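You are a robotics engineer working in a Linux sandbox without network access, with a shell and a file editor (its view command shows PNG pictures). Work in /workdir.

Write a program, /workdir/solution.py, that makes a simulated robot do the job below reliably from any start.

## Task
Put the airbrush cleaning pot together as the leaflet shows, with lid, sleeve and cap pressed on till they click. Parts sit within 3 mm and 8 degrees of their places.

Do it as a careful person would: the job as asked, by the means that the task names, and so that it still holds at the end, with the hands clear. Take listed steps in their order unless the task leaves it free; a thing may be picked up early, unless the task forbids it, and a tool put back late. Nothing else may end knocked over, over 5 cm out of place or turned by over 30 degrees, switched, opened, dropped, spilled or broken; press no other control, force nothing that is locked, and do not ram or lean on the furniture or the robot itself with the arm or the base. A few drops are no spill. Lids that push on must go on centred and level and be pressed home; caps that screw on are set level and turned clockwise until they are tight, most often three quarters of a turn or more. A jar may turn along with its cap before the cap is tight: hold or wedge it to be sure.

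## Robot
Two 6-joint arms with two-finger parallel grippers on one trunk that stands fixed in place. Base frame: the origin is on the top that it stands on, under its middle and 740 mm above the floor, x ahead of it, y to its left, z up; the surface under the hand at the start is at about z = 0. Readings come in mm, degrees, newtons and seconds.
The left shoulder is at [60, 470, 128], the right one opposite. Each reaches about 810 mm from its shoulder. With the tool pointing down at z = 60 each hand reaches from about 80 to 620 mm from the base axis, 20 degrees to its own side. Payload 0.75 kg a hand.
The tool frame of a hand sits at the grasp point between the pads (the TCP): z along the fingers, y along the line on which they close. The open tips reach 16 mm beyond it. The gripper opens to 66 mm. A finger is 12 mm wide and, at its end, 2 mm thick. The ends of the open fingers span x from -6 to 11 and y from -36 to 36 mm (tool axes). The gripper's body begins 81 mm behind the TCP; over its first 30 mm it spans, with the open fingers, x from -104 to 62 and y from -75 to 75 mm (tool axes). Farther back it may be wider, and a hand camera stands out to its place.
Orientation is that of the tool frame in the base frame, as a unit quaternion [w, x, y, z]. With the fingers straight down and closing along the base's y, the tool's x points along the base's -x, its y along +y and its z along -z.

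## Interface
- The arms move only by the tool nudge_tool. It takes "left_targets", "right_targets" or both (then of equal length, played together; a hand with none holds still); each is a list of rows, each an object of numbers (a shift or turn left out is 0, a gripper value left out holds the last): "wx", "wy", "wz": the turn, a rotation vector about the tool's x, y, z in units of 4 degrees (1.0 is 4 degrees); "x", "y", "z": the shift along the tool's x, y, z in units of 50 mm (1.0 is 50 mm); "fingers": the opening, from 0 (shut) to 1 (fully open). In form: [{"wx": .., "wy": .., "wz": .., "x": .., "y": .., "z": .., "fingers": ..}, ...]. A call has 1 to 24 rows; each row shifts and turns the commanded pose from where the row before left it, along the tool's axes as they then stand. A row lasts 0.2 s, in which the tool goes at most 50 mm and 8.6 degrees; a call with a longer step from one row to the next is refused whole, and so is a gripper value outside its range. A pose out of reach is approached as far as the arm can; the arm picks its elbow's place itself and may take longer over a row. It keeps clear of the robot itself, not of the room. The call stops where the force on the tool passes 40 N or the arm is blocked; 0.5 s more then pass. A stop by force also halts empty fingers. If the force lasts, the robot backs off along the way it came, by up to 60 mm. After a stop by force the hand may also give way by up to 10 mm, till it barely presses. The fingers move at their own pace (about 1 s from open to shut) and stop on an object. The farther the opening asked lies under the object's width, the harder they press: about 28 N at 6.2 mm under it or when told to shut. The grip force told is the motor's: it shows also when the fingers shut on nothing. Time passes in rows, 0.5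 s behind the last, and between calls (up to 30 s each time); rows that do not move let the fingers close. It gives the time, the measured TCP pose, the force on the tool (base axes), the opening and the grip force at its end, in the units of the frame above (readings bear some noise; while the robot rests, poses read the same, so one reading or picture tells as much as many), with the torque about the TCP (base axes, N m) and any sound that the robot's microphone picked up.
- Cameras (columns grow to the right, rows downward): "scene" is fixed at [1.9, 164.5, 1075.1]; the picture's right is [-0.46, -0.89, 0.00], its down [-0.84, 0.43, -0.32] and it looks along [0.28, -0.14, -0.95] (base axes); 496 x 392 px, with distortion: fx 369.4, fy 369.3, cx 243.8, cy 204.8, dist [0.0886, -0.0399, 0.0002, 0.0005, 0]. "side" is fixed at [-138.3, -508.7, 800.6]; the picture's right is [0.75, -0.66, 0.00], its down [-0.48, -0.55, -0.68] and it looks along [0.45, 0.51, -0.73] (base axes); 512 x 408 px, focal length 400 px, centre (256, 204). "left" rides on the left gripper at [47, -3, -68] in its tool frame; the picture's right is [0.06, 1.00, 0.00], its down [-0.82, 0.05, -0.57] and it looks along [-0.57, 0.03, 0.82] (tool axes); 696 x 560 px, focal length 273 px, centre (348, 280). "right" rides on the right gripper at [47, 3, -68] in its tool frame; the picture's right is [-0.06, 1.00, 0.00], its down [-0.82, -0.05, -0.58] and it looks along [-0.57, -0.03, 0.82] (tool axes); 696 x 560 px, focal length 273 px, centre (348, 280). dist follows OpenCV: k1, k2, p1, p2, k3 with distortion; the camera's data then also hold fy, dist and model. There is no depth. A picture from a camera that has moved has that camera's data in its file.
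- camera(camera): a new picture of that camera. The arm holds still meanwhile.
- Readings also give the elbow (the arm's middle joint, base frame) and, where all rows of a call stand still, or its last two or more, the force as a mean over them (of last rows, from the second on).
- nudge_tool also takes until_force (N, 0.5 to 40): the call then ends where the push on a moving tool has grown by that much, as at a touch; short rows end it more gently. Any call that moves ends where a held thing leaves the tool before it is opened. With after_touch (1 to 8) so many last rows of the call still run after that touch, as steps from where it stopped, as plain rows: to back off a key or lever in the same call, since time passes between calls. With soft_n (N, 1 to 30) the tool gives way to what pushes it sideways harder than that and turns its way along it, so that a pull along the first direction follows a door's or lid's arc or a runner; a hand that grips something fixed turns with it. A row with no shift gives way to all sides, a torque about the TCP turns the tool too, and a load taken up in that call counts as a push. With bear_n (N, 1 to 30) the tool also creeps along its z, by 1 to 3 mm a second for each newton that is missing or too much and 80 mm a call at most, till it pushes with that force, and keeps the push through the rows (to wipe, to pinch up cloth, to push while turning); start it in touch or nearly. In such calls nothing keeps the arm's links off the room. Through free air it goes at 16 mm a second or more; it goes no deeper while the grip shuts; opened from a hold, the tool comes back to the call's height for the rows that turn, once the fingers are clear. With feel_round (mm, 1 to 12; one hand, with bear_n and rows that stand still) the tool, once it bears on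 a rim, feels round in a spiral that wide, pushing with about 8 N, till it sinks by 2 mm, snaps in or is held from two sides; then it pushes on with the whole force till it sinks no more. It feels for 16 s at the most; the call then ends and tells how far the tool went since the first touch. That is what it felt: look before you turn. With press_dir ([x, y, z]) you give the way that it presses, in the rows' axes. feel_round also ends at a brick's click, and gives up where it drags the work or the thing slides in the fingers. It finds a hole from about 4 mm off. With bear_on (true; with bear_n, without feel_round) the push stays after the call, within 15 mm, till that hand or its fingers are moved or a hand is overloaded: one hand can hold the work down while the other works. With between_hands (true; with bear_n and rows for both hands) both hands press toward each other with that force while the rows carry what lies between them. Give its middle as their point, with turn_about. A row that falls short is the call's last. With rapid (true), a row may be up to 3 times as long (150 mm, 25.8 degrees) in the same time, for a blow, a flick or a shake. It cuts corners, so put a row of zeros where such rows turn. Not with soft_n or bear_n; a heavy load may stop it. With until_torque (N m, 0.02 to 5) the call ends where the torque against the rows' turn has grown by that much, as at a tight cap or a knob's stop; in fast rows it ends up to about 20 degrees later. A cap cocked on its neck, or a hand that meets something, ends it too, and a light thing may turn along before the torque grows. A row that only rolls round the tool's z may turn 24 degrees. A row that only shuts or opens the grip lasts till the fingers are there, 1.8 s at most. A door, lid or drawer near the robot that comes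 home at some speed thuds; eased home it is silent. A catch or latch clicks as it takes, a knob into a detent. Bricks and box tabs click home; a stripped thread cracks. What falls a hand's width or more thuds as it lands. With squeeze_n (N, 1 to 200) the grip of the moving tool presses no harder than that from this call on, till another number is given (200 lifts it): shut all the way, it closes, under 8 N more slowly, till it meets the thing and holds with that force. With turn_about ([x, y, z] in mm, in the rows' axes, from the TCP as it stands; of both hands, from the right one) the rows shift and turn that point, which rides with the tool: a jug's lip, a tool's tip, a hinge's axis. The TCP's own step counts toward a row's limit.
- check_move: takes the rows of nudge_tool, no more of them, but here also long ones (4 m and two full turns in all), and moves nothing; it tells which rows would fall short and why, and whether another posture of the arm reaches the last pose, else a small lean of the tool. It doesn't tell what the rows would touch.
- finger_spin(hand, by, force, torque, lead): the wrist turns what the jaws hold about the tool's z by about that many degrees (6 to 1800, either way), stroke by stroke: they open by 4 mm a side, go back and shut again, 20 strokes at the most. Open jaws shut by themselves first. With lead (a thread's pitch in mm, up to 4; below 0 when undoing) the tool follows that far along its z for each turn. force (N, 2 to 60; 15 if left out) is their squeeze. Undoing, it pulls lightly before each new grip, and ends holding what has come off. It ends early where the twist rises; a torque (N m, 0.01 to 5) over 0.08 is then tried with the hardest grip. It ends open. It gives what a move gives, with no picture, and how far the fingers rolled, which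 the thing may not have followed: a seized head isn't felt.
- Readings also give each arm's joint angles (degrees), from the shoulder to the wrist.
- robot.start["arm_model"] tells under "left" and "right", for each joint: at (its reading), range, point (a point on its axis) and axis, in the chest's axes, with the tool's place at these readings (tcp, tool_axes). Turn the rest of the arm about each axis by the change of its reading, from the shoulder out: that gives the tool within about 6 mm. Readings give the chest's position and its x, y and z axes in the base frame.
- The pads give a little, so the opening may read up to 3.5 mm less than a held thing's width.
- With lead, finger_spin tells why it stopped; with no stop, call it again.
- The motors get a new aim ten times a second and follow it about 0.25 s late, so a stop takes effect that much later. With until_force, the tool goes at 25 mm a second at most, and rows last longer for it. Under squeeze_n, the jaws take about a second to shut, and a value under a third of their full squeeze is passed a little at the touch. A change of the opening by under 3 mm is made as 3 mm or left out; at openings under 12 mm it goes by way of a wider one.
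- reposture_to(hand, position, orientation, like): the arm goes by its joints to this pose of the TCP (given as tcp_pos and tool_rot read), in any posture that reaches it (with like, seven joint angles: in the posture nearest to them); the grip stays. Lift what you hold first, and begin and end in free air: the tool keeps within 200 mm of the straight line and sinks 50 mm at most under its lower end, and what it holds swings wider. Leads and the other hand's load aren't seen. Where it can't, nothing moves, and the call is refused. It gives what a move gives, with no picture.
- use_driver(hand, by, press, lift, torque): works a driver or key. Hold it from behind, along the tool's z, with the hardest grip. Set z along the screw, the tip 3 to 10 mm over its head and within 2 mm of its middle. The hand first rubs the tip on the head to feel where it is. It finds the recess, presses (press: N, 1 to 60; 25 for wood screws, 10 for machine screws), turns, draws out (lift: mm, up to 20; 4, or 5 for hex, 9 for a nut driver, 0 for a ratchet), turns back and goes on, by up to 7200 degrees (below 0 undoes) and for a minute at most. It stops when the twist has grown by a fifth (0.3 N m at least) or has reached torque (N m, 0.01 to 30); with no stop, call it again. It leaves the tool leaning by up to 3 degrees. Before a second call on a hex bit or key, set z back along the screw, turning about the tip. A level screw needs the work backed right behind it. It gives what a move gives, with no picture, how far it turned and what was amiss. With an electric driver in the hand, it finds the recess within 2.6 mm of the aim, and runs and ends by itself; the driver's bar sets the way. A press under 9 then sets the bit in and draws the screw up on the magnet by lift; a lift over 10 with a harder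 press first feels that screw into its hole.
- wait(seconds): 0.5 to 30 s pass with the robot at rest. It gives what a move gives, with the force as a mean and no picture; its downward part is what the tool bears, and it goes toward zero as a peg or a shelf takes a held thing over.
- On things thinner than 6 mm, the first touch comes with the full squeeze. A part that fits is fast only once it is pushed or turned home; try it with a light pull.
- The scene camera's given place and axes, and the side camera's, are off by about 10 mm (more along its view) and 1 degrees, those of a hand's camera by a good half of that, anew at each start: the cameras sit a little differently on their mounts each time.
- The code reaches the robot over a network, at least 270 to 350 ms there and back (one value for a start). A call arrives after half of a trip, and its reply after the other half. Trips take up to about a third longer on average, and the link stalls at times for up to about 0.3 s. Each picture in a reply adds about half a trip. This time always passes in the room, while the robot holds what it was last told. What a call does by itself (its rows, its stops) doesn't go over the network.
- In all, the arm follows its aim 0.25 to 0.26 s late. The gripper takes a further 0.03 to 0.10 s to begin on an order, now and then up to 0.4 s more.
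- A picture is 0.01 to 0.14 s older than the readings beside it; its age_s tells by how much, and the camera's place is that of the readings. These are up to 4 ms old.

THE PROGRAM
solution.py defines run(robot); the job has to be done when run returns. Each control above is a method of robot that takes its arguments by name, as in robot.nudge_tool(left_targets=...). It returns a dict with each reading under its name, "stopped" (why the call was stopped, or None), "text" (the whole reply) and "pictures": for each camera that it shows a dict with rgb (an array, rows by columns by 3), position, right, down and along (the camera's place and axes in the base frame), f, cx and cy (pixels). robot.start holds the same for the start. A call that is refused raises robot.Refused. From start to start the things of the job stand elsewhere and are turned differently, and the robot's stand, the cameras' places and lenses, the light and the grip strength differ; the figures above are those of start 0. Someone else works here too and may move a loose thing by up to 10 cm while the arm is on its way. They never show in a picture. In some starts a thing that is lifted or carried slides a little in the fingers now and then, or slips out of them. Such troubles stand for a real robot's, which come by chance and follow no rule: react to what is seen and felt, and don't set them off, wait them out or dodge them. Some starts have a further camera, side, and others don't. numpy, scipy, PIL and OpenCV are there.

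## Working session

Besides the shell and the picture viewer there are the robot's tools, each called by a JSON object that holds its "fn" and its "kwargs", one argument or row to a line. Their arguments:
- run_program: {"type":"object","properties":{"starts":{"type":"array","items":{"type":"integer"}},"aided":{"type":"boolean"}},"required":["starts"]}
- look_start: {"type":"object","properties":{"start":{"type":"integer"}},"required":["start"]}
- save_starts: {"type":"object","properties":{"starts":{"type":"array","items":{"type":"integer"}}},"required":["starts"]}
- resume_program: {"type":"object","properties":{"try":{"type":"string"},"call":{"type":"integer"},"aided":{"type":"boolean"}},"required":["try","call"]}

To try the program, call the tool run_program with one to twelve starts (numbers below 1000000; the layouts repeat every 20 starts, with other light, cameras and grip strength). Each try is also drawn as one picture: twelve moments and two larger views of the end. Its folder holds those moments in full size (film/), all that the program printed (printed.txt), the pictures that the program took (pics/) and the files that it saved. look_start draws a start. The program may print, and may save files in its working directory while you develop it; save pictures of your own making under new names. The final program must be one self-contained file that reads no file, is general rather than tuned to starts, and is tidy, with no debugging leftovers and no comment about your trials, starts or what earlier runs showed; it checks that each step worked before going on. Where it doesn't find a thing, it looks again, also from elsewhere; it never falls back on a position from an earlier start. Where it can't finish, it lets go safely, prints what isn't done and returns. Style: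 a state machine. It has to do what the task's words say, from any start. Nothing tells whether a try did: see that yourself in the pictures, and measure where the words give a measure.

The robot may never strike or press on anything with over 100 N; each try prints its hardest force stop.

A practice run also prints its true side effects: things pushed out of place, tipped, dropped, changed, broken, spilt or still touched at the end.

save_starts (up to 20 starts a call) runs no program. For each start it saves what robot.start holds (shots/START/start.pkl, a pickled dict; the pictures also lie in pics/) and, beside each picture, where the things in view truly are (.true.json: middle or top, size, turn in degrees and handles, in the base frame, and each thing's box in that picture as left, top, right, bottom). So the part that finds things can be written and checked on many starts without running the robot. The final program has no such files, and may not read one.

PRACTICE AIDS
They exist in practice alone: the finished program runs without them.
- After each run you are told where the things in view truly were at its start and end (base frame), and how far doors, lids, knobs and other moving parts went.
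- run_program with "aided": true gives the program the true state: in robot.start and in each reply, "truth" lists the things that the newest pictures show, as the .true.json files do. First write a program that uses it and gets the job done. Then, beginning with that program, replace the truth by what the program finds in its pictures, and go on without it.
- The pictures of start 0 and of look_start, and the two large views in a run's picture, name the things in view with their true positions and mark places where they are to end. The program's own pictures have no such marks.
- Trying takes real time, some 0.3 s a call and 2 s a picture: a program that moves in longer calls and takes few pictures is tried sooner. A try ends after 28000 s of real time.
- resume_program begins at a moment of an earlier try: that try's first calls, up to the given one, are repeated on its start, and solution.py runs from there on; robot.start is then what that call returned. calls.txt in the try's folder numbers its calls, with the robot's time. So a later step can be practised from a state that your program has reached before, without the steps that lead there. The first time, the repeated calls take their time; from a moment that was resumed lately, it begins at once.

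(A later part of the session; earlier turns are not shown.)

```bash
cd /workdir && cat my/devtools.py my/build.py my/lv.py my/ed.py my/sm.py; ls my; ls my/patch.py
```

```text
# ---- development tools
import traceback, pickle, os, time, io, sys, glob
np.set_printoptions(precision=2, suppress=True, linewidth=200)
DEVS=dict(n=0,ims=[],truth={},f=None,t=0,views=[])
def log(*a):
    if DEVS['f'] is None: DEVS['f']=open('log.txt','w')
    print(*[round(float(x),2) if isinstance(x,(float,np.floating)) else x for x in a],file=DEVS['f'],flush=True)
def called(control,args,reply):
    DEVS['n']+=1; DEVS['t']=reply.get('time',DEVS['t'])
    for t in reply.get('truth') or []: DEVS['truth'][t['name']]=t
    extra=[l for l in reply['text'].splitlines() if not l.startswith(('time','left_','right_','chest','stopped in','stops so far')) and 'joints allow a turn' not in l]
    if control!='camera' and (extra or reply['stopped']): log('      call',DEVS['n'],{k:v for k,v in args.items() if 'targets' not in k and k!='press_dir'},reply['stopped'],extra)
def deviation(T): return np.r_[T[:3,3],turn_of(T[:3,:3])]
def describe(a,T):
    q=a.rig.joints(T); return 'lean%3.0f bend%3.0f q4%5.0f q5%4.0f q6%5.0f |'%(np.degrees(np.arccos(min(1,-T[2,2]))),q[2]-11,q[3],q[4],q[5])
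def truth(job):
    T=DEVS['truth']; j=np.array(T['glass jar']['centre']) if 'glass jar' in T else 0
    log('   TRUTH',*[f"{n.split()[-1]} {(np.array(T[n]['centre'])-j).tolist()} y{T[n]['yaw']} t{T[n]['tilt']};" for n in ('pot lid','rubber inlet sleeve','forked rest','felt filter','filter cap') if n in T and abs(np.array(T[n]['centre'])-j)[:2].max()<60],'jar',j)
def show(tag,part,place,views,others,*info,held=False,n=300):
    log('  ',len(DEVS['ims']),tag,part.name,*info)
    v=views[0]; P=v.tool@place if held else place
    px=v.pixels(apply(P,seen_outline(part,P,v,others)[0])); al=v.pixels(apply(P,part.skin))
    lo=np.clip(al.min(0),0,540)-25; sc=n/max((np.minimum(al.max(0),[696,560])+25-lo).max(),50); A=np.c_[np.eye(2)*sc,-lo*sc]
    im=cv2.warpAffine((255*(v.rgb/255)**.6).astype(np.uint8),A,(n,n),flags=cv2.INTER_CUBIC)
    for p in (px-lo)*sc: cv2.circle(im,tuple(int(x) for x in np.round(p)),1,(0,255,0),-1)
    im=np.ascontiguousarray(im[::-1,::-1]); cv2.putText(im,f"{len(DEVS['ims'])} {tag}",(3,14),0,.5,(255,0,255),2)
    DEVS['ims'].append(im); cv2.imwrite('o%03d.jpg'%(len(DEVS['ims'])-1),im[...,::-1])
    devdump(dict(tag=tag,part=part,place=place,views=views,others=others,held=held),'v%03d.pkl'%(len(DEVS['ims'])-1))
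class DevPickler(pickle.Pickler):
    def persistent_id(s,o):
        if isinstance(o,type) and globals().get(o.__name__) is o: return o.__name__
        if type(o) is Part: return o.name.upper()
        if o is DEVS.get('robot',s): return 'robot'
    def reducer_override(s,o):
        if isinstance(o,View): return (object.__new__,(View,),{k:v for k,v in vars(o).items() if k!='tones'})
        return NotImplemented
class DevUnpickler(pickle.Unpickler):
    def persistent_load(s,k): return DEVS.get('robot') if k=='robot' else globals()[k]
def devdump(o,f):
    with open(f,'wb') as h: DevPickler(h).dump(o)
def devload(f): return DevUnpickler(open(f,'rb')).load()
def checkpoint(job,state):
    log('==',state.__name__,job.part and job.part.name,'call',DEVS['n'],'t',DEVS['t'])
    r=job.link.reply; job.link.reply={k:v for k,v in r.items() if k not in ('pictures',)}
    devdump((job,state.__name__),'k%d.pkl'%DEVS['n']); job.link.reply=r
def resumed(robot):
    DEVS['robot']=robot
    for t in robot.start.get('truth') or []: DEVS['truth'][t['name']]=t
    if not RESUME or robot.start.get('time',1)==0:
        job=Job(robot); return job,job.survey
    job,name=devload('/workdir/runs/%s/k%d.pkl'%RESUME); DEVS['n']=RESUME[1]
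    return job,getattr(job,name)
def run(robot):
    job,state=resumed(robot)
    job.work(state)
"""build.py [final] | [TRY CALL] : concatenates src into solution.py"""
import sys,glob,re,os
os.chdir('/workdir')
s=''.join(open(f).read() for f in sorted(glob.glob('src/*.py')))
if sys.argv[1:2]==['final']:
    s=''.join(l for l in s.splitlines(True) if not l.rstrip().endswith('# DEV'))
else:
    r=(sys.argv[1],int(sys.argv[2])) if len(sys.argv)>2 else None
    k=s.index('def run(robot)')
    s=s+open('my/devtools.py').read()+'RESUME=%r\n'%(r,)
    if os.path.exists('my/patch.py'): s+=open('my/patch.py').read()
open('solution.py','w').write(s); compile(s,'solution.py','exec')
exec(open('/workdir/my/ld.py').read())
def loadrun(d):
    L=pickle.load(open(d+'/log.pkl','rb')); st=L['start']; rigs={}
    for r in L['rigs']:
        g=Rig(st,r['side']); g.finger_mount=r['finger_mount']; g.values=r['values']; rigs[r['side']]=g
    V=[]
    for n,side,rgb,told,jit,op in L['views']:
        p=dict(st['pictures'][side]); p.update(rgb=rgb,position=told[:3,3],right=told[:3,0],down=told[:3,1],along=told[:3,2])
        v=View(p,rigs[side],op); v.jitter=jit; v.name=n; V.append(v)
    return L,rigs,V
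def tile(ims,w):
    h=max(i.shape[0] for i in ims); ww=max(i.shape[1] for i in ims)
    ims=[np.pad(i,((0,h-i.shape[0]),(0,ww-i.shape[1]),(0,0))) for i in ims]
    ims+= [np.zeros_like(ims[0])]*((-len(ims))%w)
    return np.vstack([np.hstack(ims[i:i+w]) for i in range(0,len(ims),w)])
def save(n,im): cv2.imwrite('/workdir/pics/'+n+'.png',np.ascontiguousarray(im[...,::-1]))
def rect(v,F,half,z=0,sc=8,gam=.55,grid=10):
    n=int(2*half*sc); g=(np.arange(n)+.5)/sc-half
    P=np.stack([*np.meshgrid(g,-g),np.full((n,n),z)],-1)
    im=sample(v.rgb,v.pixels(apply(F,P.reshape(-1,3))).reshape(n,n,2))
    im=(255*(im/255.)**gam).astype(np.uint8)
    for a in np.arange(-(half//grid)*grid,half,grid):
        for b in np.arange(-(half//grid)*grid,half,grid):
            cv2.drawMarker(im,(int((a+half)*sc),int((half-b)*sc)),(0,255,0) if a or b else (255,0,0),cv2.MARKER_CROSS,5)
    return im
def crop(v,c,half,n=420,gam=.8):
    cam=v.camera; d=unit(c-cam[:3,3]); x=unit(np.cross(d,EZ)); y=np.cross(x,d)
    return rect(v,pose(c,np.c_[x,y,-d]),half,0,n/2/half,gam,1000)
NAMES={'glass jar':JAR,'pot lid':LID,'rubber inlet sleeve':SLEEVE,'forked rest':REST,'felt filter':FELT,'filter cap':CAP}
def log(*a): print(*a)
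def overlay(v,part,place,others=(),n=330,held=False):
    if held: place=v.tool@place
    pts=seen_outline(part,place,v,others)[0]; px=v.pixels(apply(place,pts)); al=v.pixels(apply(place,part.skin))
    lo=np.maximum(al.min(0),0)-14; sc=n/(np.minimum(al.max(0),[696,560])+14-lo).max(); A=np.c_[np.eye(2)*sc,-lo*sc]
    im=cv2.warpAffine((255*(v.rgb/255)**.6).astype(np.uint8),A,(n,n),flags=cv2.INTER_CUBIC)
    for p in (px-lo)*sc: cv2.circle(im,tuple(np.round(p).astype(int)),1,(0,255,0),-1)
    return im[::-1,::-1]
H='src/h_planning.py'; J='src/i_job.py'; A='src/e_arm.py'; G='src/g_finding.py'; F='src/f_parts.py'; C='src/c_camera.py'; D='src/d_calibration.py'
def sub(f,a,b):
    s=open(f).read(); assert s.count(a)==1,(f,s.count(a),a); open(f,'w').write(s.replace(a,b))
def span(f,a,b,new):
    s=open(f).read(); assert s.count(a)==1,(f,a); i=s.index(a); j=s.index(b,i+1) if b else len(s); open(f,'w').write(s[:i]+new+s[j:])
"""sm.py RUNNO : one line for each try"""
import sys,glob,re
for r in sorted(glob.glob('/workdir/runs/%s_*'%sys.argv[1]),key=lambda r:int(r.split('start')[1])):
    L=open(r+'/log.txt').read().replace('np.float64','').splitlines()
    c=lambda s:''.join('%s%d '%(p[0],n) for p in ('lid','sleeve','rest','felt','cap') if (n:=sum(l.startswith('== %s %s'%(s,p)) for l in L))>(0 if s=='press' and p in('rest','felt') else 1))
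    T=[l for l in L if 'TRUTH' in l]; z=[float(x) for x in re.findall(r', (-?[\d.]+)\] y',T[-1])] if T else []
    print(r.split('/')[-1],'OK ' if len(z)==5 and max(abs(a-b) for a,b in zip(z,(49,54,85,59,61)))<=1 else 'BAD %s'%z,'ins',c('insert'),'| pick',c('pick'),'| press',c('press'),'| check',c('check') if False else '', 'JAM'*any('JAM' in l for l in L))
    for l in L:
        if l.startswith('TROUBLE') or l.startswith('      call') and not l.endswith("None ['heard: snap']"): print('     ',l.strip()[:200])
a.png
a1.py
a2.py
a3.py
a4.py
a5.py
a6.py
a7.py
b.png
b1.py
base.py
big.py
build.py
c.py
c1.py
c2.py
c3.py
dev.py
devtools.py
dry.py
dry0.txt
dry1.txt
e1.py
e2.py
e3.py
e4.py
e5.py
ed.py
fail.pkl
fing.py
fm.npy
g1.py
g2.py
g3.py
h1.py
h2.py
h3.py
k1.py
ld.py
lg.sh
lv.py
m0.png
m12.png
m18.png
m6.png
mont.py
mounts.pkl
old_job.py
p1.py
pk.py
poses10.pkl
poses15.pkl
poses4.pkl
q1.py
q2.py
q3.py
r1.sh
s15.txt
sheet.py
shp.py
slam.py
sm.py
sn.py
t1.py
tr.py
v.py
w1.py
w2.py
w3.py
w4.py
w5.pyls: cannot access 'my/patch.py': No such file or directory
```

```bash
cd /workdir && cp -r src src_030 && cat my/ld.py && sed -n 1,80p runs/030_start31/log.txt | cut -c1-220; grep -h " spot " runs/029_*/log.txt runs/030_*/log.txt | awk '{print $3, $4}' | sort | awk '{a[$1]=a[$1]" "$2} END {for (k in a) print k, a[k]}'
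```

```text
import os; os.environ['OMP_NUM_THREADS']='1'; os.environ['OPENBLAS_NUM_THREADS']='1'
import glob,sys
exec(''.join(open(f).read() for f in sorted(glob.glob('/workdir/src/*.py')))+open('/workdir/my/devtools.py').read())
def log(*a): print(*[round(float(x),2) if isinstance(x,(float,np.floating)) else x for x in a])
== survey None call 0 t 0
     search jar [214.17  -1.54  12.  ] [211.61   1.77  12.22] 0 1 0.73 0.73
     search lid [259.17 178.46  12.  ] [257.16 178.42  12.19] -105 1 0.94 0.95
     search lid [259.17 178.46  12.  ] [257.16 178.42  12.19] -105 1 0.94 0.95
     search lid [259.17 178.46  12.  ] [257.15 178.45  12.19] 75 1 0.74 0.88
     search sleeve [ 264.17 -234.04   12.  ] [ 262.72 -231.75   38.95] 180 -1 0.57 1.0
     search sleeve [ 264.17 -234.04   12.  ] [ 266.36 -249.7    21.2 ] 101 0 0.98 1.0
     search sleeve [ 264.17 -234.04   12.  ] [ 262.87 -231.68   11.91] 0 1 0.55 1.0
     search rest [236.67 295.96  12.  ] [257.03 301.27  17.8 ] -165 0 0.96 0.8
     search rest [236.67 295.96  12.  ] [257.03 301.25  17.8 ] -165 0 0.96 0.8
     search rest [236.67 295.96  12.  ] [258.19 292.71  17.87] -173 0 0.61 0.55
     search felt [376.67 -74.04  12.  ] [369.13 -71.77  11.99] 0 1 0.88 0.71
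     search felt [376.67 -74.04  12.  ] [358.25 -77.36  24.29] 27 0 0.61 0.63
     search felt [376.67 -74.04  12.  ] [376.08 -68.3   24.28] -153 0 0.61 0.63
     search cap [ 204.17 -156.54   12.  ] [ 204.41 -149.65   11.82] 0 1 0.98 0.68
== find None call 37 t 74.5
== approach lid call 37 t 74.5
   0 spot jar 0.99 0.51 0.54 0.31
plan lid left 1.52 False lean  0 bend104 q4   -1 q5  57 q6   17 | lean  0 bend 57 q4   -1 q5  85 q6  -13 |
   1 spot lid 0.03 0.12 1.82 2.31
     search lid [184.66 178.42  12.  ] [179.13 168.57  11.77] 90 1 0.8 0.94
     search lid [184.66 178.42  12.  ] [179.12 168.54  11.76] 98 1 0.81 0.97
     search lid [184.66 178.42  12.  ] [179.13 168.55  11.78] 113 1 0.78 0.98
plan lid left 1.93 False lean  0 bend110 q4   -1 q5  56 q6   51 | lean  0 bend 59 q4   -1 q5  84 q6 -123 |
   2 spot lid 0.66 0.96 0.05 2.19
== pick lid call 45 t 104.4
grip [-0.32 -0.27  0.61] 30.4 25.0 [ 1.5 -0.2  7.7]
   3 held lid [np.float64(0.68), np.float64(0.68), np.float64(0.5), np.float64(0.68)] [ 0.93 -0.81  0.15  0.02  0.05  1.24] 30.4 25.6
== carry lid call 52 t 114.5
   4 held lid [np.float64(0.66), np.float64(0.68), np.float64(0.68), np.float64(0.66)] [ 0.58 -0.45 -2.47  1.04  1.12 -1.23] 30.4 25.5
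== aim lid call 56 t 131.2
watch lean 50 bend105 q4   57 q5  50 q6  -88 | 185.65
== insert lid call 60 t 141.9
   5 held lid [np.float64(0.67), np.float64(0.67), np.float64(0.67), np.float64(0.66)] [ 0.6  -0.45 -2.47  1.03  1.15 -2.44] 30.4 25.0
   6 side lid 0.84 [ 0.97  0.76  0.31 -0.03 -0.04 -0.11]
   7 jar jar 0.94 [-0.52  1.16  0.05 -0.01 -0.1   0.  ]
peck (0, 0) 13 [ 0.41 -0.04 10.76] [ 0.41  0.07 10.06] [ 0.64 -0.2   9.98] end [ 0.65 -0.4   7.18  0.19 -0.42 -0.04] [  5.5 -18.4   8.3]
     push 6 [-0.7  1.4  2.3] [-0.    0.03  0.01 -0.   -0.04 -0.  ] 0
     push 10 [ 1.5 -6.4  9.4] [-0.02  0.05  0.04 -0.   -0.09 -0.02] 0
     push 14 [ 0.8 -3.7  8.4] [-0.05  0.    0.31  0.01 -0.42  0.07] 0
pushed [ 1.3  -0.57  4.69  0.24 -0.52 -0.05] [  4.8 -12.5   3.1]
lowered [ 1.65 -0.56  4.62  0.25 -0.78 -0.05] [  5.4 -12.4  13. ]
     push 6 [ 1.6 -1.1  4.5] [-0.01 -0.08  0.14  0.01 -0.17 -0.  ] 0
     push 10 [ 3.4 -7.4 11.6] [-0.02 -0.09  0.15  0.01 -0.17 -0.01] 0
     push 14 [ 0.6  0.  12.1] [-0.02 -0.09  0.15  0.01 -0.17 -0.01] 0
     push 18 [ 2.4 -5.6 18.4] [-0.02 -0.09  0.15  0.01 -0.17 -0.01] 0
pushed [ 1.47 -0.87  4.63  0.25 -0.78 -0.05] [-1.6  6.  -4. ]
== release lid call 91 t 179.1
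== check lid call 97 t 191.7
   8 sits lid [np.float64(0.63), np.float64(0.63), np.float64(0.48)] [ 0.34 -0.34  4.85  5.72  2.29 -1.54]
   TRUTH lid [-2.0, 0.0, 54.0] y65.0 t7; jar [211.   4.  57.]
== press lid call 100 t 196.9
press left lean  0 bend 59 q4   -1 q5  84 q6  -65 |
   9 lid lid [np.float64(0.7), np.float64(0.72), np.float64(0.74)] [ 0.08 -0.25  0.66 -0.21  0.2  -7.44]
touch [-0.67 -0.11  1.16] [-0.4 -2.7  7.7]
     push 12 [ 2.  -5.4 10.6] [ 0.   -0.02  0.05  0.   -0.03  0.  ] 0
     push 18 [  3.2 -11.3  20. ] [-0.   -0.05  0.09 -0.   -0.05 -0.  ] 0
     push 24 [  4.3 -13.9  27.3] [-0.03 -0.18  0.31  0.06 -0.28  0.09] 0
     push 30 [ 0.9 -5.1 27.7] [-0.04 -0.12  0.21  0.11 -0.14  0.07] 0
     push 36 [ 0.3 -5.1 33.4] [-0.04 -0.14  0.25  0.11 -0.15  0.07] 0
pressed [-0.84  0.49  1.17] [-0.3 -2.  -0.5]
== check lid call 133 t 245.4
   10 sits lid [np.float64(0.74), np.float64(0.72), np.float64(0.56)] [ 1.37 -0.81 -0.06  0.02 -0.12  3.64]
   TRUTH lid [-2.0, 0.0, 54.0] y65.0 t7; jar [211.   4.  57.]
== press lid call 136 t 250.5
press left lean  0 bend 58 q4   -1 q5  84 q6  -22 |
   11 lid lid [np.float64(0.75), np.float64(0.76), np.float64(0.73)] [-0.08 -0.31  0.04  0.03  0.15 -4.68]
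touch [ 0.44 -0.51  0.52] [  6.  -14.9  14.1]
     push 12 [ 2.1 -5.4 14.8] [ 0.   -0.02  0.05 -0.   -0.03  0.  ] 0
     push 18 [  4.2 -12.2  21.9] [ 0.   -0.06  0.14 -0.   -0.08  0.  ] 0
     push 24 [  5.  -16.   29.5] [-0.02 -0.04  0.11  0.08  0.02 -0.03] 0
      call 162 {} stopped in row 4 (left hand): the force on the tool passed its limit at 40 N (the readings are from after the stop); the commanded pose is now the measured one []
TROUBLE Trouble('the left arm was stopped: stopped in row 4 (left hand): the force on the tool passed its limit at 40 N (the readings are from after the stop); the commanded pose is now the measured one') 
== recover lid call 162 t 288.8
== find lid call 165 t 294.0
== check lid call 165 t 294.0
   12 sits lid [np.float64(0.75), np.float64(0.75), np.float64(0.4)] [ 1.51 -0.05 -3.78 -5.47 -3.5  -0.91]
   TRUTH lid [0.0, 0.0, 50.0] y64.0 t0; jar [211.   4.  57.]
== press lid call 168 t 298.4
press left lean  0 bend 58 q4   -1 q5  84 q6    4 |
jar  0.17 0.47 0.86 0.88 0.88 0.89 0.9 0.9 0.91 0.91 0.92 0.92 0.92 0.93 0.96 0.96 0.96 0.96 0.99 1.0 1.0 1.0 1.0
cap  0.87 0.9 0.91 0.95 0.96 0.96 0.97 0.97 0.97 0.97 0.98 0.98 0.99 0.99 1.0 1.0 1.0 1.0 1.0
rest  0.71 0.73 0.73 0.75 0.75 0.76 0.78 0.78 0.78 0.79 0.79 0.8 0.82 0.84 0.84 0.84 0.85 0.87 0.87
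lid  0.03 0.04 0.05 0.07 0.66 0.89 0.91 0.93 0.94 0.94 0.94 0.94 0.95 0.95 0.95 0.96 0.96 0.96 0.96 0.96 0.96 0.97 0.97 0.97 0.98 0.98
felt  0.04 0.08 0.79 0.81 0.81 0.81 0.84 0.86 0.87 0.88 0.88 0.88 0.89 0.89 0.89 0.91 0.91 0.92 0.93 0.95 0.98
sleeve  0.08 0.89 0.94 0.95 0.95 0.95 0.95 0.96 0.96 0.97 0.97 0.98 0.99 0.99 0.99 1.0 1.0 1.0 1.0 1.0 1.0 1.0 1.0
```

```bash
cd /workdir && grep -l "not in the hand\|does not show as" runs/*/log.txt; for r in 029_start11 029_start15 030_start22; do echo; echo $r; grep -n "== pick lid" -A22 runs/$r/log.txt | head -34 | cut -c1-200; done
```

```text
029_start11
21:== pick lid call 42 t 93.0
22-grip [-0.56  0.97  0.05] 30.9 25.7 [ 4.8 -7.3 -0.8]
23-   2 held lid [np.float64(0.95)] [ 0.51  0.3   0.21 -0.   -0.02  0.09] 30.9 25.9
24-== carry lid call 52 t 105.5
25-      call 53 {} stopped in row 5 (left hand): the held thing left the tool; the commanded pose is now the measured one []
26-TROUBLE Trouble('the left arm was stopped: stopped in row 5 (left hand): the held thing left the tool; the commanded pose is now the measured one') 
27-== recover lid call 53 t 108.5
28-== find lid call 54 t 110.3
29-     search lid [260.88 179.67  12.  ] [261.19 177.46  12.28] 74 1 0.77 0.92
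30-     search lid [260.88 179.67  12.  ] [261.2  177.45  12.35] -106 1 0.98 0.98
31-     search lid [260.88 179.67  12.  ] [261.2  177.45  12.35] -106 1 0.98 0.98
32-== approach lid call 59 t 116.3
33-   3 spot jar 1.0 0.47 0.33 0.18
34-plan lid left 1.56 False lean  0 bend104 q4   -1 q5  57 q6   48 | lean  0 bend 58 q4   -1 q5  84 q6   16 |
35-   4 spot lid 0.95 0.98 0.42 0.29
36:== pick lid call 64 t 125.3
37-grip [0.12 0.32 0.45] 30.9 25.9 [ 2.2 -0.8  8.3]
38-   5 held lid [np.float64(0.96)] [ 0.98  0.12  0.09  0.3  -0.4  -0.27] 30.9 25.6
39-== carry lid call 73 t 137.1
40-   6 held lid [np.float64(0.94)] [ 0.98  0.12  0.1   0.29 -0.39 -0.26] 30.9 26.5
41-== aim lid call 75 t 142.5
42-watch lean 50 bend114 q4   48 q5  38 q6  -66 | 228.77
43-== insert lid call 78 t 151.1
44-   7 held lid [np.float64(0.95)] [ 0.99  0.13  0.11  0.29 -0.39 -0.26] 30.9 25.9
45-   8 side lid 0.99 [ 0.01 -0.28  0.06 -0.03 -0.09 -0.08]
46-   9 jar jar 0.92 [ 0.05  1.74  1.32  0.02 -0.1   0.  ]
47-peck (0, 0) 15 [ 0.06  0.13 10.84] [ 0.4  -0.03 10.05] [0.21 0.27 8.85] end [-0.07 -0.8   6.8   0.1  -0.11 -0.16] [ 0.9 -4.2  1.5]
48-     push 6 [ 2.4 -7.8  6.4] [ 0.05 -0.08  0.61 -0.05 -0.43 -0.1 ] 0
49-pushed [-0.9  -0.9   3.88 -0.06 -0.11 -0.  ] [ 3.2 -9.6  5.4]
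50-lowered [ 0.31 -0.97  0.19  0.03 -0.51 -0.02] [  4.9 -17.3   9.3]
51-== release lid call 102 t 175.3
52-== check lid call 107 t 185.8
53-   10 sits lid [np.float64(0.95), np.float64(0.95), np.float64(0.95)] [ 0.99 -1.07 -0.02 -0.25  0.31 -0.5 ]
54-   TRUTH lid [0.0, 0.0, 50.0] y-91.0 t0; jar [210.   4.  57.]

029_start15
25:== pick lid call 56 t 124.9
26-grip [-0.18 -0.25 -0.37] 31.1 25.8 [  5.  -12.2   8.3]
27-      call 61 {} stopped in row 6 (left hand): the held thing left the tool; the commanded pose is now the measured one []
28-TROUBLE Trouble('the left arm was stopped: stopped in row 6 (left hand): the held thing left the tool; the commanded pose is now the measured one') 
29-== recover lid call 61 t 133.4
30-== find lid call 62 t 135.2
31-     search lid [306.66 121.04  12.  ] [308.07 122.82  11.86] 78 1 0.95 0.99
32-     search lid [306.66 121.04  12.  ] [308.06 122.81  11.93] -97 1 0.77 0.92
33-     search lid [306.66 121.04  12.  ] [308.07 122.82  11.86] 78 1 0.95 0.98
34-== approach lid call 67 t 145.7
35-   3 spot jar 0.96 0.72 0.25 0.11
36-plan lid right 6.89 False lean 35 bend 44 q4   30 q5  55 q6  -60 | lean 35 bend 39 q4  -32 q5 103 q6  120 |
37-   4 spot lid 0.94 0.69 0.74 0.13
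38:== pick lid call 73 t 160.7
39-grip [ 0.38 -0.44  0.16] 31.1 25.8 [ -8.1 -13.4   0.8]
40-   5 held lid [np.float64(0.94)] [-0.13 -0.11  0.1   0.07 -0.02 -0.01] 31.1 26.3
41-== carry lid call 85 t 176.1
42-   6 held lid [np.float64(0.97)] [-0.14 -0.12  0.13  0.03 -0.03 -0.05] 31.1 25.9
43-== aim lid call 89 t 193.2
44-watch lean 50 bend 74 q4  -49 q5  64 q6   68 | 340.69
45-== insert lid call 92 t 201.1
46-   7 held lid [np.float64(0.96)] [-0.14 -0.09  0.11  0.03 -0.02 -0.01] 31.1 26.1
47-   8 side lid 0.92 [ 1.15  0.26 -0.71 -0.1   0.05  0.04]
48-   9 jar jar 0.91 [-0.4  -3.14  1.14 -0.    0.03  0.  ]
49-peck (0, 0) 13 [-0.45  1.32 11.6 ] [-0.87 -0.15  9.22] [-0.89 -0.44  9.21] end [ 0.39  0.5   8.77  0.2   0.21 -0.05] [ 6.7 14.1  0.6]
50-     push 6 [-1.8 -4.4 -1.4] [-0.01 -0.04  0.02  0.14  0.03  0.09] 0
51-     push 10 [ -9.  -16.1  -2.8] [ 0.01  0.04 -0.28  0.61  0.35  0.04] 0
52-     push 14 [-2.2 -5.3  4.9] [ 0.02 -0.06 -0.14  0.73  0.21  0.11] 0
53-     push 18 [ -5.7 -12.5   4.5] [-0.02 -0.01 -0.24  0.87  0.29  0.32] 0
54-pushed [-0.38 -2.92  9.2  -0.45  0.63 -0.55] [-3.  -5.8 -7.4]
55-== insert lid call 114 t 226.0
56-   10 held lid [np.float64(0.97)] [ 0.04  0.11  0.17  0.65 -0.51 -0.05] 31.1 25.9
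57-   11 side lid 0.91 [ 0.63  0.24 -0.96 -0.17  0.07 -0.05]
58-   12 jar jar 0.92 [ 0.15  0.37  0.64 -0.01  0.07  0.  ]

030_start22
20:== pick lid call 42 t 95.7
21-grip [-0.21  0.14 -0.15] 31.1 26.1 [-1.5 -0.5  3.4]
22-   2 held lid [np.float64(0.94)] [ 0.09  0.    0.08  0.12 -0.35 -0.01] 31.1 25.8
23-== carry lid call 49 t 105.4
24-      call 50 {} stopped in row 7 (left hand): the held thing left the tool; the commanded pose is now the measured one ['heard: thud']
25-TROUBLE Trouble('the left arm was stopped: stopped in row 7 (left hand): the held thing left the tool; the commanded pose is now the measured one') 
26-== recover lid call 50 t 108.8
27-== find lid call 51 t 110.7
28-     search lid [217.19 164.46  12.  ] [218.58 162.28  12.28] -80 1 0.97 0.98
29-     search lid [217.19 164.46  12.  ] [218.58 162.26  12.27] 98 1 0.75 0.92
30-     search lid [217.19 164.46  12.  ] [218.58 162.28  12.28] -80 1 0.97 0.98
31-== approach lid call 56 t 117.3
32-   3 spot jar 0.93 0.87 0.26 0.4
33-plan lid left 1.98 False lean 10 bend114 q4   -9 q5  44 q6   28 | lean 10 bend 53 q4  -10 q5  76 q6   39 |
34-   4 spot lid 0.96 0.99 0.45 0.24
35:== pick lid call 61 t 127.2
36-grip [-0.81  0.34 -0.39] 31.1 26.3 [ 1.8 -2.2  0. ]
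37-   5 held lid [np.float64(0.97)] [-0.54  0.    0.45 -0.01 -0.04 -0.02] 31.1 25.6
38-== carry lid call 70 t 139.3
39-   6 held lid [np.float64(0.95)] [-0.52  0.    0.44 -0.02 -0.03 -0.01] 31.1 25.8
40-== aim lid call 72 t 144.8
41-watch lean 50 bend105 q4   41 q5  34 q6  -55 | 241.87
42-== insert lid call 75 t 153.1
43-   7 held lid [np.float64(0.92)] [-0.54 -0.01  0.47 -0.   -0.01 -0.01] 31.1 25.4
44-   8 side lid 0.95 [-0.99 -0.06 -0.57  0.09 -0.08  0.01]
45-   9 jar jar 0.86 [-0.04  1.66  1.47 -0.02 -0.   -0.  ]
46-peck (0, 0) 9 [ 0.07 -2.72 15.36] [-0.82 -1.01  7.89] [-1.   -0.7   7.97] end [ 0.43 -0.2   0.21 -0.22  0.07 -0.15] [ 11.5 -17.5   3.7]
47-== release lid call 87 t 165.2
48-== check lid call 92 t 175.5
49-   10 sits lid [np.float64(0.96), np.float64(0.96), np.float64(0.96)] [ 0.97 -0.07 -0.12 -0.55  0.59 -0.06]
50-   TRUTH lid [-1.0, 0.0, 50.0] y-90.0 t0; jar [334.  11.  57.]
51-== press lid call 95 t 178.8
52-press left lean  8 bend 50 q4   -9 q5  79 q6   38 |
53-   11 lid lid [np.float64(0.89)] [ 0.18 -0.05 -0.04  0.   -0.05 -0.01]
```

```bash
cd /workdir && cat my/sn.py; python my/sn.py 027 029 030 | cut -c1-200
```

```text
import sys,glob,re,numpy as np
out={}
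for r in sorted(f for g in sys.argv[1:] for f in glob.glob('/workdir/runs/%s_*'%g)):
    L=open(r+'/log.txt').read().splitlines(); st=None; first=None
    for i,l in enumerate(L):
        if l.startswith('=='): st=l.split()[1:3]
        if l.startswith('touch'): first=l
        if l.startswith('pressed'):
            m=re.match(r'\s*push (\d+) \[([^\]]*)\]',L[i-1]); F=np.array(m.group(2).split(),float)
            ok=any('snap' in x for x in L[i-3:i])
            out.setdefault(st[1],[]).append('%s%s:%s/%.0f'%('' if ok else '!!',r.split('start')[1],m.group(1),np.linalg.norm(F)))
        if 'snap' in l and st[0]!='press': out.setdefault('other',[]).append((r[-10:],st))
for k,v in out.items(): print(k,*v)
lid 1:30/33 10:24/29 12:18/23 13:24/17 14:18/17 4:24/19 5:18/18 6:24/30 7:24/30 8:24/15 9:24/30 11:18/21 15:24/20 16:18/25 17:24/25 18:24/25 19:30/23 4:18/27 20:24/21 21:18/23 22:24/23 23:24/18 24:30/
sleeve 1:18/12 10:18/18 12:30/32 13:12/14 14:12/8 5:18/16 6:12/16 7:18/18 8:24/22 9:12/12 11:24/21 15:18/20 16:24/23 17:24/33 18:18/16 19:24/24 4:12/21 20:18/15 21:24/19 22:12/10 23:18/24 24:18/20 25:
cap !!1:36/17 1:30/29 10:18/17 12:18/16 14:24/31 5:24/28 6:18/9 7:18/24 8:24/18 9:30/19 11:18/20 15:18/22 16:18/16 17:18/20 18:18/13 19:18/14 4:12/22 20:18/27 21:18/10 22:24/27 23:30/19 24:12/21 26:18
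other ('27_start13', ['insert', 'cap']) ('30_start25', ['insert', 'cap'])
rest !!9:7/8
```

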